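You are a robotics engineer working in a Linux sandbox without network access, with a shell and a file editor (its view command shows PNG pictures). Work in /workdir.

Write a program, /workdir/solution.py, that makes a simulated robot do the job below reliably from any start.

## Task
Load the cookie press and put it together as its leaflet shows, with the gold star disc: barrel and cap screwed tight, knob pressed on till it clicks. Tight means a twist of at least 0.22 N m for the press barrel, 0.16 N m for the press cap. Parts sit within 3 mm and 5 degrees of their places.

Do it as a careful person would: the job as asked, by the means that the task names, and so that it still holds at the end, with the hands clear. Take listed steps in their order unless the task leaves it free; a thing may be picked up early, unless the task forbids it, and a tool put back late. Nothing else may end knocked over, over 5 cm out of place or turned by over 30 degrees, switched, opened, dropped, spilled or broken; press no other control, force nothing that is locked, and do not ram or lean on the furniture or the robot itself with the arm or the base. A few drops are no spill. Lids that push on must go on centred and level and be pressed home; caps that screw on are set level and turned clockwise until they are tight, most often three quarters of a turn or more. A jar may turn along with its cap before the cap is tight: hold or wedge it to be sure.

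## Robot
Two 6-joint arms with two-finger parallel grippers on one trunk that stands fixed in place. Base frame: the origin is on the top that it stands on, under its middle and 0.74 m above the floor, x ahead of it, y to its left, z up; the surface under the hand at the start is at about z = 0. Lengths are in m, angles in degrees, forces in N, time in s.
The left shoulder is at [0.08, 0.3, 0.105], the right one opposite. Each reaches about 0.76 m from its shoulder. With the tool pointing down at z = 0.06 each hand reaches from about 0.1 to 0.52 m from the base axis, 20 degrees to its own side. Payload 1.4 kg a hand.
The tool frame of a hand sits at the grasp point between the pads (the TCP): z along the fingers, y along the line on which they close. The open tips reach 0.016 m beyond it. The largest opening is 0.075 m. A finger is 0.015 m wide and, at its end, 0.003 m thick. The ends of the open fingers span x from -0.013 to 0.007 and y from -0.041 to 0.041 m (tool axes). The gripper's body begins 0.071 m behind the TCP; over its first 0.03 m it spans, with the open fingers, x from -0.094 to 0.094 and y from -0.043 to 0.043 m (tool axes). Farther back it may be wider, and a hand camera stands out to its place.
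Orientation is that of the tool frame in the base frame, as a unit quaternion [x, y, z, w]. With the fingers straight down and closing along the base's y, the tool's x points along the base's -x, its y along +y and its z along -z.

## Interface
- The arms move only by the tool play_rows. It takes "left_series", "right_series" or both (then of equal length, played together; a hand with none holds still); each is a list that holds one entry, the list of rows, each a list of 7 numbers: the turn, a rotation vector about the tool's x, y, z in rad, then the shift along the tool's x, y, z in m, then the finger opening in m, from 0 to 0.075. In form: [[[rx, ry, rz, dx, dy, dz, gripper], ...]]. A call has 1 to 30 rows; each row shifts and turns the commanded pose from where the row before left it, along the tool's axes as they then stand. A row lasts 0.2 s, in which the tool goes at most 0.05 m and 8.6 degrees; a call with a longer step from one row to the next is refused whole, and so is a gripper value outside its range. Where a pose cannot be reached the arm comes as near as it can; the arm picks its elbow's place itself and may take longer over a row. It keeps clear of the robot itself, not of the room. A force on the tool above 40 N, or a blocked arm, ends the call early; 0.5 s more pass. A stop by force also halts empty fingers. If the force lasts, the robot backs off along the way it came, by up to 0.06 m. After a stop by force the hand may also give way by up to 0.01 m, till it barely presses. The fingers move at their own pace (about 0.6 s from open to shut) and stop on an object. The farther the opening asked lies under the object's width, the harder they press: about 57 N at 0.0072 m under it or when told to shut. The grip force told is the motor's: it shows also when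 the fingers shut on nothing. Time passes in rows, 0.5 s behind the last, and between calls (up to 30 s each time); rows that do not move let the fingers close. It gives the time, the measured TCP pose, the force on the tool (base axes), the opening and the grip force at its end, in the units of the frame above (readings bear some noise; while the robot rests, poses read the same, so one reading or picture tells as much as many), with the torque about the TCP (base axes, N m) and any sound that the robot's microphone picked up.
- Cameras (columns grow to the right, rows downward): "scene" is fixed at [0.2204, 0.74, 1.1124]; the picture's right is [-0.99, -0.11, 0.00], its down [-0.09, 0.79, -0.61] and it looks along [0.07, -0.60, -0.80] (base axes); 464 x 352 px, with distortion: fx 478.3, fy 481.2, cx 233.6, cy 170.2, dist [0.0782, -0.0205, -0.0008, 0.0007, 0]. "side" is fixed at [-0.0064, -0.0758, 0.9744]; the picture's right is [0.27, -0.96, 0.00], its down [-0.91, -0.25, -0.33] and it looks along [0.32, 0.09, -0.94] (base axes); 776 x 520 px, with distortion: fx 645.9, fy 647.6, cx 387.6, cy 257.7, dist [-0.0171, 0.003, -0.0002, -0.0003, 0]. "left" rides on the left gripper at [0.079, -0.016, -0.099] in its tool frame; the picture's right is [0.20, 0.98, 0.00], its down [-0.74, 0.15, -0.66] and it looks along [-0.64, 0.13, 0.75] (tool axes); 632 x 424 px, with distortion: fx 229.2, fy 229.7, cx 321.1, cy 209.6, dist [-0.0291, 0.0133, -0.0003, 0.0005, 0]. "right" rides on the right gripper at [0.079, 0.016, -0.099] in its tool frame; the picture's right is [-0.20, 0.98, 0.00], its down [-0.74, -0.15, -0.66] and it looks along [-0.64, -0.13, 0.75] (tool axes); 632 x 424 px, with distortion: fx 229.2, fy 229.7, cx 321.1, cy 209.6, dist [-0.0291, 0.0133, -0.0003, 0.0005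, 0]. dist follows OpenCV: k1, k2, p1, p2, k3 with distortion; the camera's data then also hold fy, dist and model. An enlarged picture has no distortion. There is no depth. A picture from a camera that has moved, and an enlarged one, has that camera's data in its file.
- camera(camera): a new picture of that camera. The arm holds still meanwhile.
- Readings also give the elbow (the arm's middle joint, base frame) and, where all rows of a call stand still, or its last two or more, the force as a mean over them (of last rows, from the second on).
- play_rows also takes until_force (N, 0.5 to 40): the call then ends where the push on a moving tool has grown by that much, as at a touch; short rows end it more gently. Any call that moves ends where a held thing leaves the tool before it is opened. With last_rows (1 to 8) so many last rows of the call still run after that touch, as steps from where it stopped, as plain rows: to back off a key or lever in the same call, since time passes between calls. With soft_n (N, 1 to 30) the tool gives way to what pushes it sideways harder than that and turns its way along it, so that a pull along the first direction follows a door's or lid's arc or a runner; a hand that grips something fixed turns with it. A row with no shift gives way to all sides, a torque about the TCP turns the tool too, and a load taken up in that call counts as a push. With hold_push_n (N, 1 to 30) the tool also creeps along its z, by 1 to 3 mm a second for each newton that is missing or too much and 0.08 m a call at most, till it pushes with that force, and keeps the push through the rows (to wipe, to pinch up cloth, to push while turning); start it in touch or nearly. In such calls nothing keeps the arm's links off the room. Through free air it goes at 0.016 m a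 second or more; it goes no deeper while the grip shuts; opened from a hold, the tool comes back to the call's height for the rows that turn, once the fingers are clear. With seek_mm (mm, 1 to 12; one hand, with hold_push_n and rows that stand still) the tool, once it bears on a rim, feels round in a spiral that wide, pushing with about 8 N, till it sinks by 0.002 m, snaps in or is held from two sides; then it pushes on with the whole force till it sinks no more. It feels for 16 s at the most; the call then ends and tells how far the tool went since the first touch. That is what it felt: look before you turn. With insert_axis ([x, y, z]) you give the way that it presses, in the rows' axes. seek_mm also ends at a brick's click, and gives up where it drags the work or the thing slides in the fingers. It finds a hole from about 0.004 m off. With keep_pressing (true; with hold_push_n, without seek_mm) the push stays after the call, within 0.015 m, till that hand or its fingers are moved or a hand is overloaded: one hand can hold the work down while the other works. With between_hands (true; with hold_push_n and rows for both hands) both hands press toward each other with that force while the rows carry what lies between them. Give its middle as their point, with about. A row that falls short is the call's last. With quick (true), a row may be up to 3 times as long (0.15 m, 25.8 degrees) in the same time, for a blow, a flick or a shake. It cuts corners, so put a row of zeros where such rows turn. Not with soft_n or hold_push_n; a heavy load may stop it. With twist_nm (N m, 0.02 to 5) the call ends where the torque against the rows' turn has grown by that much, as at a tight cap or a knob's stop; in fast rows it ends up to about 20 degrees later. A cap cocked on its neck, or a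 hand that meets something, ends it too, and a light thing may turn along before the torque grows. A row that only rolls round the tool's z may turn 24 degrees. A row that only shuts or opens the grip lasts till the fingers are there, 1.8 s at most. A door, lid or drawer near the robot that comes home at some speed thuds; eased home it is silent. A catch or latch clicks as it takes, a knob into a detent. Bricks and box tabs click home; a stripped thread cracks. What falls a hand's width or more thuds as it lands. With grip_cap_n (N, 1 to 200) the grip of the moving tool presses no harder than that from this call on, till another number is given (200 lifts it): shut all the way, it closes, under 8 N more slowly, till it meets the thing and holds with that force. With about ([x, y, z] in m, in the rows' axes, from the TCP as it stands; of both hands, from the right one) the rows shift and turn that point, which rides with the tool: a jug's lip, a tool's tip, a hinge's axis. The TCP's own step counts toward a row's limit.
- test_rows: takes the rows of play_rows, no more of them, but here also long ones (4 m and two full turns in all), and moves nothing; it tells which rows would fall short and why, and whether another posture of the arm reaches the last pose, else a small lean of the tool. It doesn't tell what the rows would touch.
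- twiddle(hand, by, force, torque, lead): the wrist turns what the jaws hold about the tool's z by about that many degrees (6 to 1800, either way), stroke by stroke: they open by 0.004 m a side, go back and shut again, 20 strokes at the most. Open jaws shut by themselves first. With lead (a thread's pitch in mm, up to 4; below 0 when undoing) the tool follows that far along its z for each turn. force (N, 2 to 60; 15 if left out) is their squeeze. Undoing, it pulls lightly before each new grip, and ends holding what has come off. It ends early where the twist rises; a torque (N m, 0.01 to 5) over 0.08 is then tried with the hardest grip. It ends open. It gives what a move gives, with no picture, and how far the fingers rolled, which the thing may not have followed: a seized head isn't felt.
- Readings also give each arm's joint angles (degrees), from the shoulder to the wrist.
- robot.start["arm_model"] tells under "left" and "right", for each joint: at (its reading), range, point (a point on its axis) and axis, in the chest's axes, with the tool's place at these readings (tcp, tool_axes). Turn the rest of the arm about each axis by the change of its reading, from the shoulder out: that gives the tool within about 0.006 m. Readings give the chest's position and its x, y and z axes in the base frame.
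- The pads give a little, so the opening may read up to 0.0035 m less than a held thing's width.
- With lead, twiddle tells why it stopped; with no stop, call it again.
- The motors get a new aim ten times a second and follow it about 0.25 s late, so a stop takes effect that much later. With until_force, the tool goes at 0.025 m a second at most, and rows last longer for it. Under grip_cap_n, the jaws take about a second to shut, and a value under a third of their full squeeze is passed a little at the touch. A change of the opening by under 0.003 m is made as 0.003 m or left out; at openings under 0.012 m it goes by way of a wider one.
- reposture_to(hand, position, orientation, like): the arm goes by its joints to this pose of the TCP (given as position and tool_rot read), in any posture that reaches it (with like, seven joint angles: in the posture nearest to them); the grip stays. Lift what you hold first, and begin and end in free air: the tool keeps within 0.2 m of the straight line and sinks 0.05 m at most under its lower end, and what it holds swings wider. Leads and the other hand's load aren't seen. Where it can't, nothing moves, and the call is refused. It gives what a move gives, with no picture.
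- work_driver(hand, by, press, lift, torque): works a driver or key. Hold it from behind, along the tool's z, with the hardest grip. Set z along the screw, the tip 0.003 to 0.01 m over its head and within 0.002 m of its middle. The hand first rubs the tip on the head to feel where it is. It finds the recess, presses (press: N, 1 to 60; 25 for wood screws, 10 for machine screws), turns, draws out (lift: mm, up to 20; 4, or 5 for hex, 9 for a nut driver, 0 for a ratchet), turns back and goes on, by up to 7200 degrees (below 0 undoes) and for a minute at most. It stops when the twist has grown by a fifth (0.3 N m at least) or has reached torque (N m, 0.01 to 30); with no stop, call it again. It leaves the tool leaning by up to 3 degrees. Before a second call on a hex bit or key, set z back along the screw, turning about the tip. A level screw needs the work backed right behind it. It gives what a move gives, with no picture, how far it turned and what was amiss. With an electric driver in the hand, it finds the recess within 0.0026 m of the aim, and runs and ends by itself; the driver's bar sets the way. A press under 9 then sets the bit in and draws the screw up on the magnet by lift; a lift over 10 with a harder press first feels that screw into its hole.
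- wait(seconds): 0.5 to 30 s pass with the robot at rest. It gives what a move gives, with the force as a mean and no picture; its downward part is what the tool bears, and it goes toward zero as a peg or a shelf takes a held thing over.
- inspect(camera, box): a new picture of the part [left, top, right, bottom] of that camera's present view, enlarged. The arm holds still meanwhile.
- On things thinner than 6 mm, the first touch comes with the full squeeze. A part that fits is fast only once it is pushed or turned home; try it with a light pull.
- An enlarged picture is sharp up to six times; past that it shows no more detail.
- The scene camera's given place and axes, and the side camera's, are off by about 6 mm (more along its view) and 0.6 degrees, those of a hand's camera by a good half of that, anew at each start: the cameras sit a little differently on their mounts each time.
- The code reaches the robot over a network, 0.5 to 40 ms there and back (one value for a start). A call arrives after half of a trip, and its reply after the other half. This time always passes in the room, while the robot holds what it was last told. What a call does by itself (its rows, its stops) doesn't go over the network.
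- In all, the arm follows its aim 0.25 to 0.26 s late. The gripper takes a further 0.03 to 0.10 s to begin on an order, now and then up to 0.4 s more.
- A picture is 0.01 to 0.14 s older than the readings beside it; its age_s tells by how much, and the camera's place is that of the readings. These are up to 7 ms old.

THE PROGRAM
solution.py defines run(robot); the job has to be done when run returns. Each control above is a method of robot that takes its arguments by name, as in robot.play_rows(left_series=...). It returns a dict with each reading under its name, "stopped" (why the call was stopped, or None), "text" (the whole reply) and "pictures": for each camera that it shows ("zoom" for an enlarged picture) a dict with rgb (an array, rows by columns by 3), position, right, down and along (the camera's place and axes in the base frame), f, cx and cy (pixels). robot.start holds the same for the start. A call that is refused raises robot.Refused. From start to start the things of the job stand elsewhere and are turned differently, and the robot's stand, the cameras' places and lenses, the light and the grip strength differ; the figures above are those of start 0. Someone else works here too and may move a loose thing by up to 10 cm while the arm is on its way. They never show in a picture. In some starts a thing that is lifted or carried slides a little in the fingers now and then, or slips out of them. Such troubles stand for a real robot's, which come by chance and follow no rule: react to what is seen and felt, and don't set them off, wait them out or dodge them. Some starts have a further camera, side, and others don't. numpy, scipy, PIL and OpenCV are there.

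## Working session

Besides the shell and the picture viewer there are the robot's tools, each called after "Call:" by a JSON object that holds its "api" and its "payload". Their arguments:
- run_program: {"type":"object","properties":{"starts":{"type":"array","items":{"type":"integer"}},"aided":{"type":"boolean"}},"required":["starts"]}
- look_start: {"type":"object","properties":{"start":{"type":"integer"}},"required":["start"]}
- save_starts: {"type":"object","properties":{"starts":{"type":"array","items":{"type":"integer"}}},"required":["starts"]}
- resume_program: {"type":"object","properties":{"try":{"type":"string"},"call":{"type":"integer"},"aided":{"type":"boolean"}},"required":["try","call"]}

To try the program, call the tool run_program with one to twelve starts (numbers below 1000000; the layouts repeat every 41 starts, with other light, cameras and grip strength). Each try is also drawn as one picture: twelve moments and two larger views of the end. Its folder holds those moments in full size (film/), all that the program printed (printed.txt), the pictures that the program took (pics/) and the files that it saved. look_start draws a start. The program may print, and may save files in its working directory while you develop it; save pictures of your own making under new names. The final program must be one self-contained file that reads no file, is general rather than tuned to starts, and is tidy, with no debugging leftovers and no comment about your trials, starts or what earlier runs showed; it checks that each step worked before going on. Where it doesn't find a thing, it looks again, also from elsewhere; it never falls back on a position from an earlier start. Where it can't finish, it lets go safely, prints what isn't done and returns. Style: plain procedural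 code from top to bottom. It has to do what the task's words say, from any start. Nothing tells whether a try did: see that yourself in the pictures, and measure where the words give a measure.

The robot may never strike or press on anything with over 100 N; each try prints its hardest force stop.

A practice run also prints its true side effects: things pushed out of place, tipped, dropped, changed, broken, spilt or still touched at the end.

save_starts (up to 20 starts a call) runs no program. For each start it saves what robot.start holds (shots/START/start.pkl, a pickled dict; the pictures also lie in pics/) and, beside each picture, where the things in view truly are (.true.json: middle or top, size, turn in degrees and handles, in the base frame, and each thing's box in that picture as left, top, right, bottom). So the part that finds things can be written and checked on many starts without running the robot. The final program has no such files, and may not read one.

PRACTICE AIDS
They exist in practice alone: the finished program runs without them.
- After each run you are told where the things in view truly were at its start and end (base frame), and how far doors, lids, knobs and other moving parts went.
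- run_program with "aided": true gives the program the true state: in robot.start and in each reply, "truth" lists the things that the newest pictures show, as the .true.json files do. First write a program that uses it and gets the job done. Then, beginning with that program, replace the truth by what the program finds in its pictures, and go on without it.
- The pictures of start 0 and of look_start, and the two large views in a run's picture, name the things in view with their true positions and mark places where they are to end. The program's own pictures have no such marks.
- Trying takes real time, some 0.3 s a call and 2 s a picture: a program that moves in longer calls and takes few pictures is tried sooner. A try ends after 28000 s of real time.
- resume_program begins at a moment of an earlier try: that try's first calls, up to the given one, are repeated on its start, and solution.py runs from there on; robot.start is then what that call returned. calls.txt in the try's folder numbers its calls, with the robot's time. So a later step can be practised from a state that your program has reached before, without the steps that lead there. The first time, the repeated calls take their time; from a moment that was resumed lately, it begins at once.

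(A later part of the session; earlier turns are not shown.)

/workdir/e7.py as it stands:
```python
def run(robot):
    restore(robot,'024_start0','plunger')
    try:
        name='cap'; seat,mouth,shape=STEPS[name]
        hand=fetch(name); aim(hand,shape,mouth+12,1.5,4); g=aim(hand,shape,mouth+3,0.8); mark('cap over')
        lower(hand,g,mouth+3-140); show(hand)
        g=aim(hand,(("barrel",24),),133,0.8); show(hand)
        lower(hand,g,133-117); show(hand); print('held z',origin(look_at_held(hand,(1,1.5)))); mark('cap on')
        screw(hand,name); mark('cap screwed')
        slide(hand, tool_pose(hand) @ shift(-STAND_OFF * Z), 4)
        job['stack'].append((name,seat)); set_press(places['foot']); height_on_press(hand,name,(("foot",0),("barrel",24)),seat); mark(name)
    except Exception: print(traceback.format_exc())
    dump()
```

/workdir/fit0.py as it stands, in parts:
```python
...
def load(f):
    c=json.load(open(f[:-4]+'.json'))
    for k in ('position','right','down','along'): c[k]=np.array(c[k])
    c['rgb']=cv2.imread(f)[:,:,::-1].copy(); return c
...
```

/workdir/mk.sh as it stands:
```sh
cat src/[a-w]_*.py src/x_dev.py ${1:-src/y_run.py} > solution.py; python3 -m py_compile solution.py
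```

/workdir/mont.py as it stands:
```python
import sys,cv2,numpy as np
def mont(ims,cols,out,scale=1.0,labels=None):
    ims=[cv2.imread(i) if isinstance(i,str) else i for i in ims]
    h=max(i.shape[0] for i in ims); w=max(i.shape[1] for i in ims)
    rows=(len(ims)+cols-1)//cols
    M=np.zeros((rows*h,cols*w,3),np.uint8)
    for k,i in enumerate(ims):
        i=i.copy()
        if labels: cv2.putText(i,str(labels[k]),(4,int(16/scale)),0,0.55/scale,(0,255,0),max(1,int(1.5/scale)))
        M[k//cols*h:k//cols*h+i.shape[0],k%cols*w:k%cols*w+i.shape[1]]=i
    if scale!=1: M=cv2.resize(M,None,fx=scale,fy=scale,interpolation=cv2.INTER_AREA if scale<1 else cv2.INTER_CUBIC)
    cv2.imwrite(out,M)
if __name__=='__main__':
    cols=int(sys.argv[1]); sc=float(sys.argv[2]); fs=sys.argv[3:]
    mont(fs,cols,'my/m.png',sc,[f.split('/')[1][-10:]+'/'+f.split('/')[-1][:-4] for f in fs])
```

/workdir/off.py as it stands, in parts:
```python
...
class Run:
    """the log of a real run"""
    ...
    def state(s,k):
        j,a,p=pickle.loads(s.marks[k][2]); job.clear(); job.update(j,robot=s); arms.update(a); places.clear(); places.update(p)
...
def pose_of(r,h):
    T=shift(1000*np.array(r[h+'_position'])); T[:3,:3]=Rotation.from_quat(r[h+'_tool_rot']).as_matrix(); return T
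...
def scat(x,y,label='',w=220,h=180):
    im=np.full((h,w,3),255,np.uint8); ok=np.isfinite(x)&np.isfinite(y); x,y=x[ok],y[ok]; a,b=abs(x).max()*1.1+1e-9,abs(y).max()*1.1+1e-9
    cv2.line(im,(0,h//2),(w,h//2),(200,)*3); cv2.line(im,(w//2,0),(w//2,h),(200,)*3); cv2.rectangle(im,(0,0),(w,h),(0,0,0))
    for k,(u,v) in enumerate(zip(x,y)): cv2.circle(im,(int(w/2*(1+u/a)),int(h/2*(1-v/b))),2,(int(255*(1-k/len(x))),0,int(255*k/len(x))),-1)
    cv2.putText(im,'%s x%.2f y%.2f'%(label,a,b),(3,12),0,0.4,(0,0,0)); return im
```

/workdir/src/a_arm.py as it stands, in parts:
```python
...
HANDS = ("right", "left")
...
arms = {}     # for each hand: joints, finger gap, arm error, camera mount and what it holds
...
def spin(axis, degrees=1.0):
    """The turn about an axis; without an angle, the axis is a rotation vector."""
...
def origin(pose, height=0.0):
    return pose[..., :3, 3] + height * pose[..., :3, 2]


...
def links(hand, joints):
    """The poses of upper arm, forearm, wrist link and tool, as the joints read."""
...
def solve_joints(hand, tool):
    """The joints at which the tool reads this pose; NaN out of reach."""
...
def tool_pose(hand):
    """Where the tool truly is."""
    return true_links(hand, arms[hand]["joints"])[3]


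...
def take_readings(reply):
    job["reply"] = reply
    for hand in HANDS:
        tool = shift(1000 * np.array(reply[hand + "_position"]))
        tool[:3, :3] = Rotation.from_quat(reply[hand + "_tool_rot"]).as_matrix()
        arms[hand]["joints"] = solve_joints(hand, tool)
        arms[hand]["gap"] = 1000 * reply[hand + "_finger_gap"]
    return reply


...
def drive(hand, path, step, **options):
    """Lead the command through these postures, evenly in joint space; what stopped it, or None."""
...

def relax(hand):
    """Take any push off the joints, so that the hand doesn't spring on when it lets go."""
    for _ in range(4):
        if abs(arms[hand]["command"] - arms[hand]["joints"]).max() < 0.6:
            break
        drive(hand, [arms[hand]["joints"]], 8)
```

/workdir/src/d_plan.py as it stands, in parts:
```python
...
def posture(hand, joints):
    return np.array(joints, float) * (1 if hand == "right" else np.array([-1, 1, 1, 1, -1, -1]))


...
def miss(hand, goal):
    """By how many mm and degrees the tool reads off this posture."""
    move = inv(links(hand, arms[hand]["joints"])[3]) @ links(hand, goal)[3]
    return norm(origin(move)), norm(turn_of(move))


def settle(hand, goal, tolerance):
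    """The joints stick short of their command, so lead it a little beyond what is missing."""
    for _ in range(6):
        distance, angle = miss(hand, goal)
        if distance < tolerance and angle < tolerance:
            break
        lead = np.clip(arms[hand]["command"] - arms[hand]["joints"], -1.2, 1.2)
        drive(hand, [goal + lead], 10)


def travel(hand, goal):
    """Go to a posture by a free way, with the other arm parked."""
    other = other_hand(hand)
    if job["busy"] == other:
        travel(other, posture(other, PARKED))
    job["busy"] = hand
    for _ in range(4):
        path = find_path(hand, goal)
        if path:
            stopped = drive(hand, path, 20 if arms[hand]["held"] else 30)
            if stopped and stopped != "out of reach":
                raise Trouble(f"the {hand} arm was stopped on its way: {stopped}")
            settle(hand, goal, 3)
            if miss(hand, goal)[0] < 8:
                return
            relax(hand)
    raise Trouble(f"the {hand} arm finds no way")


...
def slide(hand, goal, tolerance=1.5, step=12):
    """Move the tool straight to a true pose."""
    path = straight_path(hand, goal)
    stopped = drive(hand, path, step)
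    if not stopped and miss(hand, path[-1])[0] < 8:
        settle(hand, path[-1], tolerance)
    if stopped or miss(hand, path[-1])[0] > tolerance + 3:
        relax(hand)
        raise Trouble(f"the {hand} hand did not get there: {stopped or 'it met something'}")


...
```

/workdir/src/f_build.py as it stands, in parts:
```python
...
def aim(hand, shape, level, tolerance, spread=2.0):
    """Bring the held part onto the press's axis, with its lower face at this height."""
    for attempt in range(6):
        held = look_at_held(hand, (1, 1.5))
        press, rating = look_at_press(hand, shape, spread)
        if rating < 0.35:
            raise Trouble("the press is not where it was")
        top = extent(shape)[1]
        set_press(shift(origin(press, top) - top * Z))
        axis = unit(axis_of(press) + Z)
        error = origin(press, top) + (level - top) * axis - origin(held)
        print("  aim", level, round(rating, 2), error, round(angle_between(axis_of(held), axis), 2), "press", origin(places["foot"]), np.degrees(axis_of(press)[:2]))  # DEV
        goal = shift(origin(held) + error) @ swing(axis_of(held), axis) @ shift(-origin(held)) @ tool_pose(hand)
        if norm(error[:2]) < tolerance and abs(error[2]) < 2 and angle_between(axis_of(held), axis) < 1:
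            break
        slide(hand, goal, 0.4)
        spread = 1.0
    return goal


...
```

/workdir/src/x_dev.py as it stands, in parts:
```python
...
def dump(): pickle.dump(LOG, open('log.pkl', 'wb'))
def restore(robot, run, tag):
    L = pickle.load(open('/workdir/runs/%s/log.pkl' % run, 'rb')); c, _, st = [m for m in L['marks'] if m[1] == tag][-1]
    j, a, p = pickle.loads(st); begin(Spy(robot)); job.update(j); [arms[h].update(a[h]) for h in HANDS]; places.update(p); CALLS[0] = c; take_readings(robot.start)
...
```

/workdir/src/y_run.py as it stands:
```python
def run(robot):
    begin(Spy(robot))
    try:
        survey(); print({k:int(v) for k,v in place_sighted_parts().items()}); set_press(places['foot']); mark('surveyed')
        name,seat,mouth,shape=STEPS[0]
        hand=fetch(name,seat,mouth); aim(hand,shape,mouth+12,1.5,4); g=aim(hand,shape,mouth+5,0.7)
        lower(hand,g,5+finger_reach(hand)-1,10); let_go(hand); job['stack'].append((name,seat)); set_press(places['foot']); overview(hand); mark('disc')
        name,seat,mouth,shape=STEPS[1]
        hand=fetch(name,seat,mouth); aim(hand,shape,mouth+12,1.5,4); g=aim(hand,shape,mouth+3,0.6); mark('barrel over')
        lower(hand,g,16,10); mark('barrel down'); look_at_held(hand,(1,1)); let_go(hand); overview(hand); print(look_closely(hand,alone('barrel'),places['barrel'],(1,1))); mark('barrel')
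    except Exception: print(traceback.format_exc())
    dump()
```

```bash
cd /workdir && cat > t17.py <<'EOF'
from off import *
def series(d,tag=None,prev=None):
    R=Run(d); out=[]
    if prev:
        P=Run(prev); k=[i for i,m in enumerate(P.marks) if m[1]==tag][-1]; P.state(k); cmd={h:links(h,arms[h]['command'])[3] for h in HANDS}; q={h:arms[h]['joints'] for h in HANDS}
    for c,k,kw,r in R.plays:
        for h in HANDS:
            if h+'_series' in kw:
                c0=solve_joints(h,cmd[h]); rows=kw[h+'_series'][0]; last=c0
                for row in rows:
                    last=solve_joints(h,cmd[h]); M=spin(np.degrees(row[:3])); M[:3,3]=np.array(row[3:6])*1000; cmd[h]=cmd[h]@M
                c1=solve_joints(h,cmd[h]); q1=solve_joints(h,pose_of(r,h))
                out.append(dict(c=c,h=h,n=len(rows),c0=c0,c1=c1,q0=q[h],q1=q1,last=c1-last,gap=r[h+'_finger_gap'],F=r[h+'_ft_force'],M=r[h+'_wrist_torque'],t=r['time'])); q[h]=q1
                if r['stopped'] or 'out of reach' in r['text']: cmd[h]=pose_of(r,h)
    return out
if __name__=='__main__':
    S=series('024_start0','barrel','022_start0')+series('025_start0','plunger','024_start0')
    pickle.dump(S,open('my/S.pkl','wb'))
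    for s in S[-20:]: print(s['c'],s['n'],'dc',s['c1']-s['c0'],'dq',s['q1']-s['q0'],'trail',s['c1']-s['q1'])
    ims=[]
    for h in HANDS:
      for mode in (0,1):
        T=[s for s in S if s['h']==h and abs(s['c1']-s['c0']).max()>1e-3]
        row=[]
        for j in range(6):
            x=np.array([(s['c1']-s['q0'])[j] for s in T]); y=np.array([(s['q1']-s['q0'])[j] if mode==0 else (s['c1']-s['q1'])[j] for s in T])
            if mode==0: ok=abs(x)<2; row.append(scat(x[ok],y[ok],f'{h[0]}J{j+1} dq'))
            else: ok=abs(y)<2; row.append(scat(np.clip(x[ok],-5,5),y[ok],f'{h[0]}J{j+1} tr'))
        ims.append(np.hstack(row))
    cv2.imwrite('my/m.png',np.vstack(ims))
EOF
python3 t17.py
```

```text
725 30 dc [-86.44  36.73 -16.69 -42.8    7.06   4.  ] dq [-86.06  36.35 -17.38 -42.06   6.59   4.32] trail [-0.1   0.06  0.54 -0.49  0.31 -0.23]
726 1 dc [-0.33  1.86  1.19 -3.34  1.09 -1.2 ] dq [-0.06  1.59  1.84 -3.84  1.44 -0.92] trail [-0.37  0.33 -0.1   0.01 -0.03 -0.51]
727 1 dc [-0.37  0.33 -0.1   0.01 -0.03 -0.51] dq [-0.68  0.05 -0.12  0.06 -0.1  -0.76] trail [-0.07  0.6  -0.09 -0.04  0.03 -0.26]
728 1 dc [ 0.31  0.27  0.02 -0.05  0.07  0.25] dq [ 0.24  0.63 -0.07  0.08  0.27  0.19] trail [ 0.    0.24 -0.   -0.17 -0.17 -0.2 ]
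729 1 dc [0. 0. 0. 0. 0. 0.] dq [-0.08 -0.08  0.12 -0.12 -0.22 -0.13] trail [ 0.08  0.33 -0.13 -0.05  0.05 -0.07]
730 2 dc [0. 0. 0. 0. 0. 0.] dq [0. 0. 0. 0. 0. 0.] trail [ 0.08  0.33 -0.13 -0.05  0.05 -0.07]
732 4 dc [-0.11  2.9  -1.43 -1.9  -0.18  0.14] dq [ 0.01  3.15 -1.72 -1.66  0.17  0.  ] trail [-0.03  0.08  0.16 -0.29 -0.3   0.07]
733 1 dc [-0.03  0.08  0.16 -0.29 -0.3   0.07] dq [-0.08 -0.03 -0.05 -0.12 -0.39  0.02] trail [ 0.02  0.19  0.37 -0.47 -0.22  0.12]
734 1 dc [ 0.05  0.11  0.21 -0.17  0.09  0.05] dq [-0.01  0.11 -0.1  -0.28  0.01  0.03] trail [ 0.08  0.18  0.68 -0.36 -0.14  0.14]
735 1 dc [ 0.06 -0.    0.31  0.11  0.08  0.02] dq [ 0.02 -0.05  0.93 -0.54  0.17  0.04] trail [ 0.12  0.23  0.06  0.29 -0.23  0.12]
736 1 dc [ 0.04  0.05 -0.62  0.65 -0.09 -0.01] dq [ 0.09  0.03 -0.37  0.49  0.    0.1 ] trail [ 0.07  0.25 -0.19  0.45 -0.32  0.01]
737 1 dc [-0.05  0.02 -0.26  0.15 -0.09 -0.12] dq [-0.1   0.07 -0.36  0.37 -0.   -0.1 ] trail [ 0.12  0.19 -0.09  0.23 -0.4  -0.01]
739 6 dc [-0.37  3.7  -1.58 -2.61  0.22 -0.31] dq [-0.16  3.56 -1.33 -2.42 -0.02 -0.11] trail [-0.09  0.33 -0.34  0.04 -0.17 -0.21]
740 1 dc [-0.09  0.33 -0.34  0.04 -0.17 -0.21] dq [ 0.01  0.38 -0.45 -0.08  0.05 -0.02] trail [-0.19  0.28 -0.23  0.15 -0.39 -0.4 ]
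741 1 dc [-0.1  -0.05  0.11  0.12 -0.22 -0.19] dq [-0.26 -0.08  0.09 -0.26 -0.36 -0.6 ] trail [-0.03  0.3  -0.21  0.53 -0.24  0.  ]
742 1 dc [0.16 0.02 0.02 0.37 0.15 0.41] dq [ 0.2   0.14 -0.23  0.68  0.3   0.26] trail [-0.07  0.19  0.03  0.23 -0.39  0.15]
743 1 dc [0. 0. 0. 0. 0. 0.] dq [-0.07  0.11 -0.22  0.18 -0.11  0.07] trail [-0.01  0.08  0.25  0.05 -0.29  0.08]
744 2 dc [0. 0. 0. 0. 0. 0.] dq [0. 0. 0. 0. 0. 0.] trail [-0.01  0.08  0.25  0.05 -0.29  0.08]
745 5 dc [ 0.09 -1.27 -8.52  9.42  0.33 -0.01] dq [ 0.03 -0.48 -7.94  9.34  0.07  0.06] trail [ 0.06 -0.71 -0.33  0.14 -0.03  0.02]
746 2 dc [-0.06  0.71  0.33 -0.14  0.03 -0.02] dq [-0.03  0.15 -0.52  0.48  0.06  0.06] trail [ 0.03 -0.15  0.52 -0.48 -0.06 -0.06]
```

View /workdir/my/m.png

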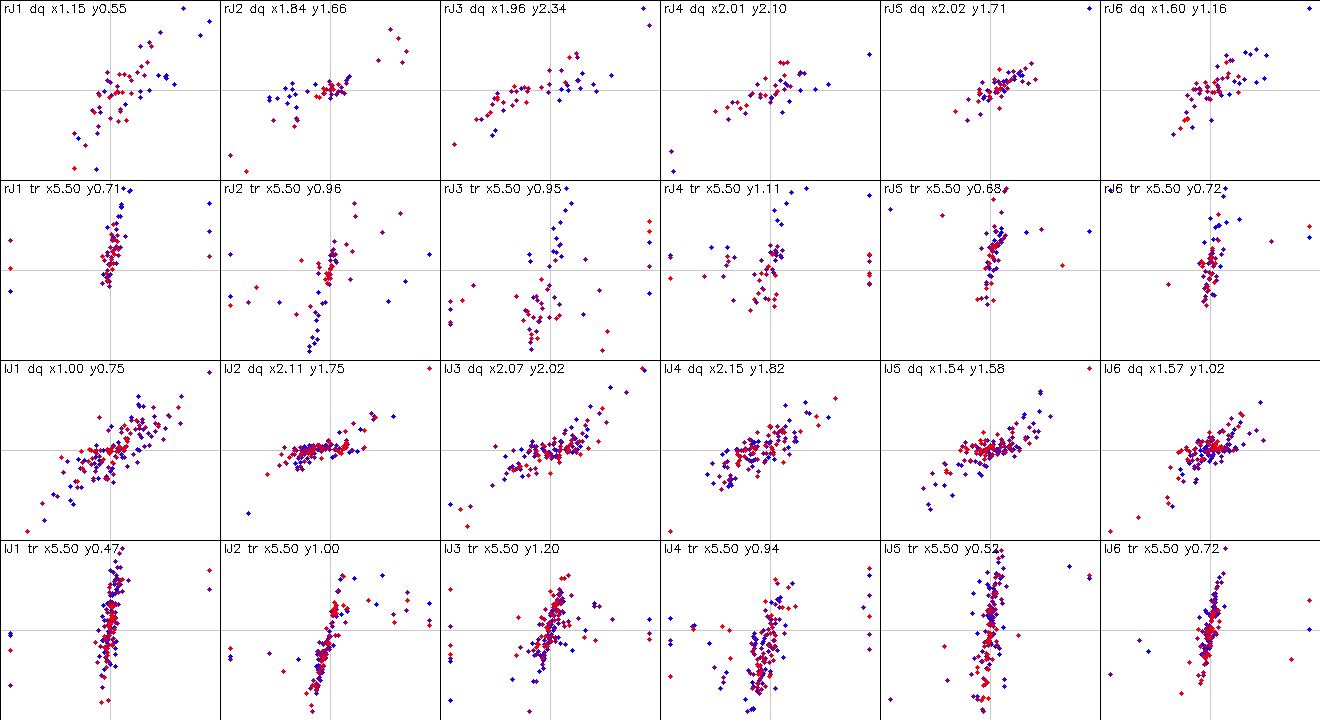

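```bash
cd /workdir && cat > t18.py <<'EOF'
from off import *
R=Run('024_start0')
for h in HANDS:
    A=np.array([r[h+'_joint angles'] for c,k,kw,r in R.plays]); Q=np.array([solve_joints(h,pose_of(r,h)) for c,k,kw,r in R.plays]); P=np.array([r[h+'_position'] for c,k,kw,r in R.plays])*1000
    A=A[:,[0,1,3,4,5,6]]
    for j in range(6):
        p=np.polyfit(A[:,j],Q[:,j],1); print(h,j,p.round(3),np.std(np.polyval(p,A[:,j])-Q[:,j]).round(3))
    q=A*[-1,1,1,1,-1,-1]+[0,0,0,0,90,0]
    e=origin(links(h,q)[3])-P; print('pos resid',e.mean(0),e.std(0), (q-Q).mean(0))
print(R.plays[0][3]['text'])
print({k:v for k,v in R.plays[5][3].items() if k!='text'})
EOF
python3 t18.py
```

```text
right 0 [ 1.   -0.01] 0.042
right 1 [ 1.   -0.01] 0.043
right 2 [ 1.   -0.02] 0.06
right 3 [1.   0.04] 0.051
right 4 [  1.   -90.43] 0.063
right 5 [ 1.   -0.01] 0.048
pos resid [ 0.15 -9.28  0.16] [  0.2  364.35   0.23] [15.68  0.01 -0.05  0.01  1.03  2.39]
left 0 [-1.   -0.01] 0.04
left 1 [ 1.   -0.01] 0.052
left 2 [1. 0.] 0.074
left 3 [1.   0.02] 0.069
left 4 [-0.99 89.51] 0.06
left 5 [-1.   -0.03] 0.05
pos resid [-0.04  0.09  0.  ] [0.22 0.23 0.23] [ 0.01  0.01 -0.01  0.01 -0.02  0.02]
time: 404.0
left_position: [0.262, 0.4174, 0.1973]
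left_tool_rot: [-0.26, 0.962, 0.023, 0.084]
left_ft_force: [0.5, 0.0, 0.1]
left_wrist_torque: [-0.01, 0.01, -0.03]
left_finger_gap: 0.064
left_grasp_force: 0.0
left_joint angles: [-30.2, -5.7, 0.0, 92.4, 83.2, 90.0, 0.1]
left_elbow: [0.055, 0.297, 0.3681]
right_position: [0.269, -0.4191, 0.1943]
right_tool_rot: [0.254, 0.963, -0.021, 0.088]
right_ft_force: [2.8, -1.2, 1.9]
right_wrist_torque: [-0.07, -0.02, -0.05]
right_finger_gap: 0.0748
right_grasp_force: 0.2
right_joint angles: [-29.9, -4.7, 0.0, 92.3, 82.1, 89.6, -0.2]
right_elbow: [0.0592, -0.299, 0.368]
right joints allow a turn about the tool's z of: [120.0, -120.0]
chest position: [-0.0001, -0.0, 0.105]
chest axes: [[1.0, 0.0, 0.0], [0.0, 1.0, 0.0], [0.0, 0.0, 1.0]]
{'stopped': None, 'time': 411.0, 'left_position': [0.4858, 0.267, 0.0603], 'left_tool_rot': [-0.002, 0.985, -0.053, 0.163], 'left_ft_force': [0.3, 0.0, 0.3], 'left_wrist_torque': [0.02, 0.01, -0.01], 'left_finger_gap': 0.057, 'left_grasp_force': 0.1, 'left_joint angles': [2.1, 27.3, 0.0, 85.3, 48.4, 84.7, 3.2], 'left_elbow': [0.201, 0.295, 0.3401], 'right_position': [0.2647, -0.4185, 0.1953], 'right_tool_rot': [0.261, 0.962, -0.022, 0.083], 'right_ft_force': [1.2, 0.4, -0.1], 'right_wrist_torque': [0.0, 0.0, 0.0], 'right_finger_gap': 0.0748, 'right_grasp_force': 0.0, 'right_joint angles': [-30.1, -5.0, 0.0, 92.2, 82.9, 90.0, 0.3], 'right_elbow': [0.0572, -0.2989, 0.3681], "left joints allow a turn about the tool's z of": [120.0, -120.0], 'chest position': [-0.0001, -0.0, 0.105], 'chest axes': [[1.0, 0.0, 0.0], [0.0, 1.0, 0.0], [0.0, 0.0, 1.0]]}
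```

```bash
cd /workdir && cat > t17.py <<'EOF'
from off import *
def qof(r,h):
    a=posture(h,np.delete(r[h+'_joint angles'],2)-np.array([0,0,0,0,90,0.]))
    return (a+solve_joints(h,pose_of(r,h)))/2
def series(d,tag=None,prev=None):
    R=Run(d); out=[]
    if prev:
        P=Run(prev); k=[i for i,m in enumerate(P.marks) if m[1]==tag][-1]; P.state(k); cmd={h:links(h,arms[h]['command'])[3] for h in HANDS}; q={h:arms[h]['joints'] for h in HANDS}
    for c,k,kw,r in R.plays:
        for h in HANDS:
            if h+'_series' in kw:
                c0=solve_joints(h,cmd[h]); rows=kw[h+'_series'][0]; last=c0
                for row in rows:
                    last=solve_joints(h,cmd[h]); M=spin(np.degrees(row[:3])); M[:3,3]=np.array(row[3:6])*1000; cmd[h]=cmd[h]@M
                c1=solve_joints(h,cmd[h]); q1=qof(r,h)
                out.append(dict(c=c,h=h,n=len(rows),c0=c0,c1=c1,q0=q[h],q1=q1,last=c1-last,gap=r[h+'_finger_gap'],F=r[h+'_ft_force'],M=r[h+'_wrist_torque'],t=r['time'])); q[h]=q1
                if r['stopped'] or 'out of reach' in r['text']: cmd[h]=pose_of(r,h)
    return out
if __name__=='__main__':
    S=series('024_start0','barrel','022_start0')+series('025_start0','plunger','024_start0')
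    pickle.dump(S,open('my/S.pkl','wb'))
    ims=[]
    for h in ['left']:
      for mode in (0,1,2):
        T=[s for s in S if s['h']==h and abs(s['c1']-s['c0']).max()>1e-3]
        row=[]
        for j in range(6):
            x=np.array([(s['c1']-s['q0'])[j] for s in T]); y=np.array([(s['q1']-s['q0'])[j] for s in T]); tr=np.array([(s['c1']-s['q1'])[j] for s in T]); dc=np.array([(s['c1']-s['c0'])[j] for s in T])
            if mode==0: ok=abs(x)<1.5; row.append(scat(x[ok],y[ok],f'J{j+1} lead/dq',260,260))
            elif mode==1: ok=abs(dc)<1; row.append(scat(dc[ok],y[ok],f'J{j+1} dc/dq',260,260))
            else: ok=abs(tr)<2; row.append(scat(np.clip(y[ok],-3,3),tr[ok],f'J{j+1} dq/tr',260,260))
        ims.append(np.hstack(row))
    cv2.imwrite('my/m.png',np.vstack(ims))
EOF
python3 t17.py
```

```text
(no output)
```

View /workdir/my/m.png

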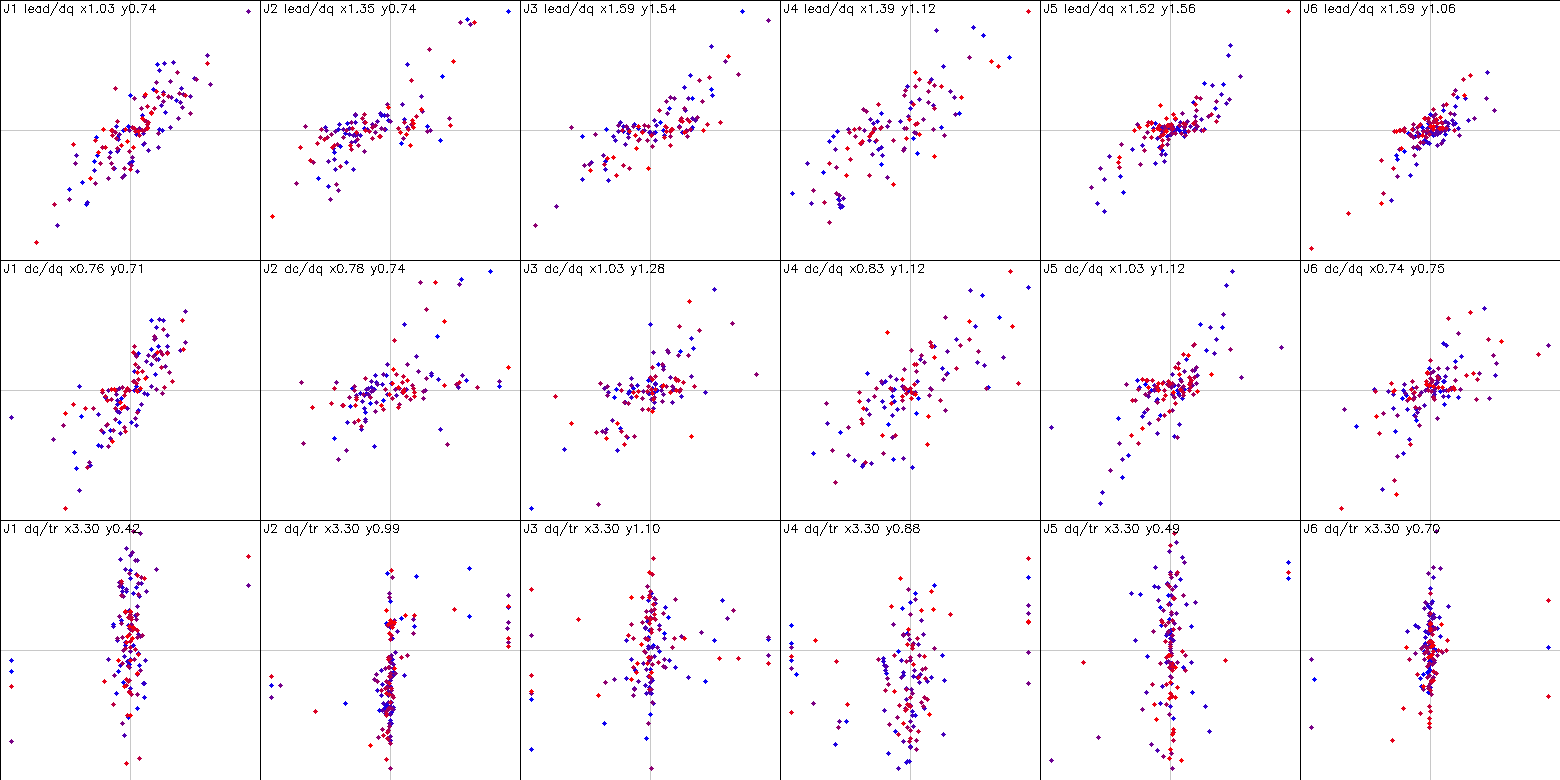

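```bash
cd /workdir && python3 - <<'EOF'
import re
s=open('src/a_arm.py').read()
s=s.replace('''        arms[hand]["joints"] = solve_joints(hand, tool)
''','''        angles = posture(hand, np.delete(reply[hand + "_joint angles"], 2) - np.array([0, 0, 0, 0, 90, 0]))
        arms[hand]["joints"] = (angles + solve_joints(hand, tool)) / 2
''')
open('src/a_arm.py','w').write(s)
EOF
cat > e8.py <<'EOF'
def run(robot):
    restore(robot,'024_start0','plunger'); h='left'; D={}
    try:
        q=np.array([-47.,5,85,55,-10,-28]); travel(h,q); c=arms[h]['command'].copy()
        def go(path,tag):
            drive(h,path,30); D.setdefault(tag,[]).append((arms[h]['command']-c,arms[h]['joints']-c,origin(tool_pose(h))))
        for k in list(range(1,16))+list(range(14,-12,-1)): go([c+0.1*k],'ramp')
        rng=np.random.default_rng(0); back=np.array([1,-1,-1,-1,1,1.])
        for k in range(8):
            g=c+rng.normal(0,0.15,6); go([g+1.5*back,g+1.5*back,g],'one')
        for k in range(8):
            g=c+rng.normal(0,0.15,6); go([g+a*back for a in (1.5,1.5,1.2,0.9,0.6,0.3,0)],'five')
        for k in range(8):
            g=c+rng.normal(0,0.15,6); go([g+a*back for a in (1.2,-1.0,0.85,-0.7,0.6,-0.5,0.4,-0.3,0.2,-0.1,0)],'dither')
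    except Exception: print(traceback.format_exc())
    pickle.dump(D,open('D.pkl','wb')); dump()
    for t in ('one','five','dither'):
        a=np.array([d[1]-d[0] for d in D[t]]); print(t,a.mean(0),a.std(0), np.std([origin(links(h,c+d[1])[3])-origin(links(h,c+d[0])[3]) for d in D[t]],axis=0))
EOF
sh mk.sh e8.py
```

```text
(no output)
```

Call:
{"api": "resume_program", "payload": {"try": "024_start0", "call": 723}}

```text
start 0: the program ran to its end; ended at 725 s after 68 calls; force stops 0; side effects: none; picture: runs/026_start0/film.png
truly, at the start (base frame, m): cookie press foot middle [0.348, -0.004, 0.017], turned -41.0 degrees; gold star disc middle [0.355, 0.18, 0.02], turned -90.0 degrees; brown dough round middle [0.489, 0.265, 0.019], turned -69.0 degrees; cream dough round middle [0.387, 0.241, 0.022], turned -175.0 degrees; pink dough round middle [0.454, -0.054, 0.012], turned -29.0 degrees; press plunger middle [0.492, -0.292, 0.042], turned 124.0 degrees; orange stop collar middle [0.313, -0.225, 0.017], turned -96.0 degrees; press barrel middle [0.426, -0.222, 0.036], turned 176.0 degrees; press cap middle [0.341, -0.157, 0.018], turned 19.0 degrees; plunger knob middle [0.241, -0.082, 0.015], turned 135.0 degrees; dough board middle [0.355, 0.22, 0.009], turned -90.0 degrees; black cross disc middle [0.437, 0.18, 0.02], turned -90.0 degrees; press parts board middle [0.349, -0.182, 0.005], turned -90.0 degrees; silver sun disc middle [0.273, 0.18, 0.02], turned -90.0 degrees; cookie press leaflet middle [0.608, -0.014, 0.133], turned -92.0 degrees
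truly, at the end (base frame, m): cookie press foot middle [0.351, 0.009, 0.017], turned -106.0 degrees; cream dough round middle [0.35, 0.009, 0.06], turned 161.0 degrees; pink dough round middle [0.35, 0.01, 0.084], turned -5.0 degrees; press plunger middle [0.351, 0.01, 0.137], turned 173.0 degrees; press barrel middle [0.351, 0.009, 0.076], turned -59.0 degrees; press cap middle [0.341, -0.157, 0.018], turned 19.0 degrees; plunger knob middle [0.241, -0.082, 0.015], turned 135.0 degrees; silver sun disc middle [0.273, 0.18, 0.02], turned -90.0 degrees; black cross disc middle [0.437, 0.18, 0.02], turned -90.0 degrees; press parts board middle [0.349, -0.182, 0.005], turned -90.0 degrees; dough board middle [0.355, 0.22, 0.009], turned -90.0 degrees; cookie press leaflet middle [0.608, -0.014, 0.133], turned -92.0 degrees; yellow t-shirt middle [0.147, -0.794, 0.026], its own corners (two of the hem, then the upper outer ends) [[0.033, -0.815, 0.002], [0.114, -0.815, 0.001], [0.165, -0.737, 0.004], [0.151, -0.799, 0.027]], the middle of its top edge [0.058, -0.759, 0.004], 23% lying open
one [ 0.33 -0.45  0.05 -0.49  0.55  0.42] [0.1  0.08 0.17 0.14 0.17 0.13] [0.35 0.43 0.79]
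five [ 0.24 -0.12 -0.07 -0.48  0.56  0.23] [0.12 0.15 0.21 0.12 0.19 0.14] [0.34 0.7  0.94]
dither [-0.02  0.33 -0.04 -0.3   0.27  0.01] [0.11 0.06 0.12 0.13 0.09 0.07] [0.43 0.61 0.54]
```

```bash
cd /workdir && python3 - <<'EOF'
import pickle,numpy as np
np.set_printoptions(precision=2,suppress=True,linewidth=200)
D=pickle.load(open('runs/026_start0/D.pkl','rb'))
for c,q,p in D['ramp'][::2]: print('%.1f'%c[0],q)
for t in ('one','dither'):
    print(t)
    for c,q,p in D[t]: print(c,q-c)
EOF
```

```text
0.1 [ 0.3  -0.13 -0.08  0.1   0.51  0.24]
0.3 [ 0.41  0.19  0.37 -0.06  0.54  0.25]
0.5 [0.63 0.42 0.61 0.09 0.89 0.71]
0.7 [0.63 0.61 0.77 0.2  0.84 0.68]
0.9 [0.83 0.67 1.22 0.47 0.95 0.77]
1.1 [0.9  0.93 1.16 0.76 1.19 1.15]
1.3 [1.02 1.15 1.45 0.74 1.18 1.14]
1.5 [1.48 1.51 1.47 1.2  1.58 1.29]
1.3 [1.3  1.49 1.33 1.28 1.6  1.28]
1.1 [1.2  1.45 1.28 0.83 1.53 1.27]
0.9 [1.18 1.29 1.17 0.64 1.56 1.27]
0.7 [1.08 1.11 0.74 0.7  1.3  0.91]
0.5 [0.79 1.   0.61 0.51 0.96 0.9 ]
0.3 [0.58 0.78 0.36 0.27 0.89 0.64]
0.1 [0.39 0.59 0.23 0.32 0.61 0.35]
-0.1 [ 0.2   0.27  0.13 -0.14  0.49  0.34]
-0.3 [-0.1   0.03 -0.32 -0.42  0.18 -0.19]
-0.5 [-0.09 -0.08 -0.39 -0.7   0.25 -0.17]
-0.7 [-0.39 -0.2  -0.77 -0.72 -0.21 -0.57]
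-0.9 [-0.6  -0.5  -0.82 -1.05 -0.27 -0.52]
-1.1 [-0.73 -0.63 -1.15 -1.07 -0.62 -0.93]
one
[ 0.02 -0.02  0.1   0.02 -0.08  0.05] [ 0.29 -0.42 -0.13 -0.49  0.52  0.53]
[ 0.2   0.14 -0.11 -0.19 -0.09  0.01] [ 0.41 -0.44 -0.07 -0.4   0.71  0.52]
[-0.35 -0.03 -0.19 -0.11 -0.08 -0.05] [ 0.41 -0.44  0.12 -0.47  0.42  0.26]
[ 0.06  0.16 -0.02  0.2  -0.1   0.05] [ 0.43 -0.49  0.24 -0.75  0.78  0.55]
[ 0.14  0.01 -0.11 -0.14 -0.07  0.03] [ 0.37 -0.44  0.36 -0.69  0.65  0.45]
[-0.15 -0.03 -0.02  0.08  0.03  0.05] [ 0.14 -0.46  0.02 -0.42  0.24  0.23]
[-0.1  -0.02  0.12  0.22 -0.19  0.23] [ 0.35 -0.61  0.02 -0.34  0.66  0.56]
[ 0.2   0.12  0.04 -0.05  0.22  0.29] [ 0.22 -0.32 -0.15 -0.35  0.4   0.29]
dither
[ 0.02 -0.09 -0.2  -0.21  0.08  0.15] [ 0.16  0.3  -0.09 -0.2   0.29  0.08]
[-0.02 -0.16  0.13 -0.19 -0.11  0.09] [ 0.14  0.27 -0.01 -0.32  0.34 -0.  ]
[-0.34  0.06 -0.09  0.02 -0.01  0.03] [-0.04  0.36 -0.09 -0.14  0.22 -0.01]
[ 0.1  -0.11  0.21  0.11  0.13  0.17] [-0.    0.37 -0.25 -0.14  0.38  0.06]
[ 0.12  0.13  0.01 -0.21 -0.02 -0.12] [-0.12  0.22  0.23 -0.5   0.24  0.03]
[-0.21  0.04 -0.09 -0.15 -0.16  0.04] [-0.07  0.4  -0.06 -0.42  0.27  0.06]
[ 0.05  0.2  -0.    0.16  0.21  0.17] [-0.16  0.3  -0.07 -0.42  0.09 -0.16]
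[-0.35  0.18  0.05  0.06  0.06  0.06] [-0.07  0.42  0.01 -0.26  0.36  0.03]
```

```bash
cd /workdir && python3 - <<'EOF'
s=open('src/d_plan.py').read()
a=s.index('def settle('); b=s.index('def travel(')
s=s[:a]+'''def settle(hand, goal, tolerance):
    """The joints stick short of their command, so lead it a little beyond what is missing."""
    for _ in range(6):
        distance, angle = miss(hand, goal)
        if distance < tolerance and angle < max(tolerance, 1) or strain(hand) > 1.5:
            break
        drive(hand, [arms[hand]["command"] + 0.7 * (goal - arms[hand]["joints"])], 10)


'''+s[b:]
s=s.replace('''    if not stopped and miss(hand, path[-1])[0] < 8:
        settle(hand, path[-1], tolerance)
    if stopped or miss(hand, path[-1])[0] > tolerance + 3:
        relax(hand)
''','''    if not stopped:
        settle(hand, path[-1], tolerance)
    if stopped or strain(hand) > 1.5 and miss(hand, path[-1])[0] > tolerance + 2:
        relax(hand)
''')
open('src/d_plan.py','w').write(s)
s=open('src/a_arm.py').read()
s=s.replace('''def relax(hand):''','''def strain(hand):
    """By how many degrees the joints trail their command; friction alone makes up to one."""
    return abs(arms[hand]["command"] - arms[hand]["joints"]).max()


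def relax(hand):''').replace('''abs(arms[hand]["command"] - arms[hand]["joints"]).max() < 0.6:''','''strain(hand) < 0.7:''')
open('src/a_arm.py','w').write(s)
s=open('src/f_build.py').read()
s=s.replace("slide(hand, goal, 0.4)","slide(hand, goal, 0.8)")
open('src/f_build.py','w').write(s)
EOF
sed -i 's/mouth+3,0.8/mouth+3,1.0/; s/133,0.8/133,1.0/' e7.py; sh mk.sh e7.py
```

```text
(no output)
```

Call:
{"api": "resume_program", "payload": {"try": "024_start0", "call": 723}}

```text
start 0: the program ran to its end; ended at 829 s after 155 calls; force stops 0; side effects: none; picture: runs/027_start0/film.png
truly, at the start (base frame, m): cookie press foot middle [0.348, -0.004, 0.017], turned -41.0 degrees; gold star disc middle [0.355, 0.18, 0.02], turned -90.0 degrees; brown dough round middle [0.489, 0.265, 0.019], turned -69.0 degrees; cream dough round middle [0.387, 0.241, 0.022], turned -175.0 degrees; pink dough round middle [0.454, -0.054, 0.012], turned -29.0 degrees; press plunger middle [0.492, -0.292, 0.042], turned 124.0 degrees; orange stop collar middle [0.313, -0.225, 0.017], turned -96.0 degrees; press barrel middle [0.426, -0.222, 0.036], turned 176.0 degrees; press cap middle [0.341, -0.157, 0.018], turned 19.0 degrees; plunger knob middle [0.241, -0.082, 0.015], turned 135.0 degrees; dough board middle [0.355, 0.22, 0.009], turned -90.0 degrees; black cross disc middle [0.437, 0.18, 0.02], turned -90.0 degrees; press parts board middle [0.349, -0.182, 0.005], turned -90.0 degrees; silver sun disc middle [0.273, 0.18, 0.02], turned -90.0 degrees; cookie press leaflet middle [0.608, -0.014, 0.133], turned -92.0 degrees
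truly, at the end (base frame, m): cookie press foot middle [0.351, 0.017, 0.017], turned -134.0 degrees; cream dough round middle [0.35, 0.017, 0.06], turned 132.0 degrees; pink dough round middle [0.351, 0.017, 0.084], turned -34.0 degrees; press plunger middle [0.352, 0.017, 0.137], turned 143.0 degrees; orange stop collar middle [0.313, -0.225, 0.017], turned -96.0 degrees; press barrel middle [0.351, 0.017, 0.076], turned -90.0 degrees; press cap middle [0.351, 0.017, 0.127], turned -149.0 degrees; plunger knob middle [0.241, -0.082, 0.015], turned 135.0 degrees; silver sun disc middle [0.273, 0.18, 0.02], turned -90.0 degrees; black cross disc middle [0.437, 0.18, 0.02], turned -90.0 degrees; dough board middle [0.355, 0.22, 0.009], turned -90.0 degrees; cookie press leaflet middle [0.608, -0.014, 0.133], turned -92.0 degrees; press parts board middle [0.349, -0.182, 0.005], turned -90.0 degrees; yellow t-shirt middle [0.147, -0.794, 0.026], its own corners (two of the hem, then the upper outer ends) [[0.033, -0.815, 0.002], [0.114, -0.815, 0.001], [0.165, -0.737, 0.004], [0.151, -0.799, 0.027]], the middle of its top edge [0.058, -0.759, 0.004], 23% lying open
  plan cap ('left', array([-57.,  40.,  74.,  33.,   8.,   3.]), array([-47.,  11.,  92.,  47., -10., -28.]), -31, 12, array([352.,   8., 117.])) 3.4
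  see cap 0.78 [ 0.46 -1.1  -0.18] 0.1
  see cap 0.79 [-0.48 -0.24  0.06] 0.0
  aim 191 0.74 [ 1.67  1.6  -7.94] 0.24 press [353.91   7.31   1.39] [0.59 0.31]
  aim 191 0.73 [-0.69 -0.   -3.83] 0.4 press [353.32   7.15  -0.26] [0.83 0.15]
  aim 191 0.72 [ 0.34  0.25 -0.18] 0.45 press [352.97   7.19  -0.28] [0.62 0.19]
  aim 182 0.73 [ 0.27  0.21 -9.15] 0.43 press [352.96   7.16  -0.26] [0.64 0.18]
  aim 182 0.73 [-0.26 -0.73  0.38] 0.12 press [352.41   6.34  -0.16] [0.51 0.05]
== call 768 cap over cpu 6
  lower 42.0 [ -0.41   0.65 -42.89] [-0.15 -0.22  0.21  0.04 -0.05  0.08]
     tcp [348.1   8.1 157.1] Fz 0.1 Mz -0.02 load [-0.07 -0.13  0.2   0.03 -0.04  0.07] 
  aim 133 0.5 [-0.25 -0.27 -5.03] 0.41 press [351.5    6.78   0.95] [0.54 0.07]
  aim 133 0.44 [-0.6  -0.52  0.79] 0.18 press [350.74   6.25   1.54] [ 0.4  -0.14]
     tcp [347.4   7.9 151.9] Fz -0.6 Mz -0.02 load [-0.38  0.08  1.05  0.07 -0.03  0.08] 
  lower 16.0 [-0.1   1.99 -9.01] [ 0.94 -1.2  -2.77  0.03 -0.06  0.06]
     tcp [346.7   9.3 143.7] Fz 1.2 Mz 0.09 load [ 0.95 -1.11 -2.8   0.03 -0.06  0.05] 
held z [350.76   8.17 125.57]
== call 779 cap on cpu 8
  stroke 21 [ 0.04  0.01  0.06  0.05 -0.01  0.05] [351.59  11.86 140.03]
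  regrip 0.75 [349.62   7.4  125.04]
  stroke 26 [-0.01  0.05  0.04  0.03  0.03 -0.01 -0.06] [352.64  12.59 139.46]
  regrip 0.75 [350.28   7.67 123.5 ]
  stroke 26 [ 0.04  0.01  0.04  0.03  0.   -0.01  0.02] [352.4   12.39 137.57]
  regrip 0.74 [349.08   6.96 122.32]
  stroke 26 [ 0.05  0.    0.03  0.06  0.05 -0.    0.06] [352.1   12.38 135.04]
  regrip 0.73 [349.36   7.39 121.07]
  stroke 26 [0.03 0.05 0.18 0.28 0.3 ] [350.06  19.14 135.34]
== call 875 cap screwed cpu 11
  height cap 0.41 0.71 [  0.    -0.72 119.49] [  0.29  -0.72 119.68] 0.3
== call 878 cap cpu 12
```

```bash
cd /workdir && ls start0/pics runs/027_start0 runs/027_start0/film && python3 -c "
import json
d=json.load(open('shots/0/pics/'+[f for f in __import__('os').listdir('shots/0/pics') if 'side.true' in f][0]))
for t in (d if isinstance(d,list) else d.get('things',d)): print(t)
" | cut -c1-330
```

```text
runs/027_start0:
calls.txt
film
film.png
log.pkl
pics
printed.txt
solution.py

runs/027_start0/film:
00_638s.png
01_638s.png
02_672s.png
03_672s.png
04_707s.png
05_707s.png
06_749s.png
07_749s.png
08_789s.png
09_789s.png
10_829s.png
11_829s.png

start0/pics:
000_left.json
000_left.png
000_right.json
000_right.png
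000_scene.json
000_scene.png
000_side.json
000_side.png
{'name': 'cookie press foot', 'centre': [0.348, -0.004, 0.017], 'size': [0.082, 0.082, 0.034], 'yaw': -41.0, 'tilt': 0, 'foot_top_z': [0.0, 0.034], 'box': [379, 228, 431, 277]}
{'name': 'gold star disc', 'centre': [0.355, 0.18, 0.02], 'size': [0.046, 0.046, 0.004], 'yaw': -90.0, 'tilt': 0, 'foot_top_z': [0.018, 0.022], 'box': [282, 204, 311, 231]}
{'name': 'brown dough round', 'centre': [0.489, 0.265, 0.019], 'size': [0.039, 0.039, 0.024], 'yaw': -69.0, 'tilt': 28, 'foot_top_z': [-0.004, 0.041], 'box': [262, 124, 285, 147]}
{'name': 'cream dough round', 'centre': [0.387, 0.241, 0.022], 'size': [0.039, 0.039, 0.024], 'yaw': -175.0, 'tilt': 0, 'foot_top_z': [0.01, 0.034], 'box': [254, 177, 280, 204]}
{'name': 'pink dough round', 'centre': [0.454, -0.054, 0.012], 'size': [0.039, 0.039, 0.024], 'yaw': -29.0, 'tilt': 0, 'foot_top_z': [0.0, 0.024], 'box': [439, 186, 464, 213]}
{'name': 'press plunger', 'centre': [0.492, -0.292, 0.042], 'size': [0.04, 0.04, 0.083], 'yaw': 124.0, 'tilt': 0, 'foot_top_z': [0.0, 0.083], 'box': [594, 195, 611, 227]}
{'name': 'orange stop collar', 'centre': [0.313, -0.225, 0.017], 'size': [0.026, 0.026, 0.014], 'yaw': -96.0, 'tilt': 0, 'foot_top_z': [0.01, 0.024], 'box': [529, 296, 548, 315]}
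{'name': 'press barrel', 'centre': [0.426, -0.222, 0.036], 'size': [0.054, 0.054, 0.105], 'yaw': 176.0, 'tilt': 92, 'foot_top_z': [0.007, 0.064], 'box': [528, 198, 576, 271]}
{'name': 'press cap', 'centre': [0.341, -0.157, 0.018], 'size': [0.057, 0.057, 0.016], 'yaw': 19.0, 'tilt': 0, 'foot_top_z': [0.01, 0.026], 'box': [480, 259, 519, 296]}
{'name': 'plunger knob', 'centre': [0.241, -0.082, 0.015], 'size': [0.038, 0.038, 0.03], 'yaw': 135.0, 'tilt': 0, 'foot_top_z': [0.0, 0.03], 'box': [424, 313, 450, 338]}
{'name': 'dough board', 'centre': [0.355, 0.22, 0.009], 'size': [0.17, 0.25, 0.018], 'yaw': -90.0, 'tilt': 0, 'foot_top_z': [0.0, 0.018], 'box': [199, 140, 346, 299]}
{'name': 'black cross disc', 'centre': [0.437, 0.18, 0.02], 'size': [0.046, 0.046, 0.004], 'yaw': -90.0, 'tilt': 0, 'foot_top_z': [0.018, 0.022], 'box': [298, 160, 325, 186]}
{'name': 'press parts board', 'centre': [0.349, -0.182, 0.005], 'size': [0.17, 0.25, 0.01], 'yaw': -90.0, 'tilt': 0, 'foot_top_z': [0.0, 0.01], 'box': [443, 196, 581, 370]}
{'name': 'silver sun disc', 'centre': [0.273, 0.18, 0.02], 'size': [0.046, 0.046, 0.004], 'yaw': -90.0, 'tilt': 0, 'foot_top_z': [0.018, 0.022], 'box': [266, 249, 295, 278]}
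{'name': 'cookie press leaflet', 'centre': [0.608, -0.014, 0.133], 'size': [0.42, 0.193, 0.265], 'yaw': -92.0, 'tilt': 0, 'foot_top_z': [0.0, 0.265], 'box': [316, -8, 624, 198]}
```

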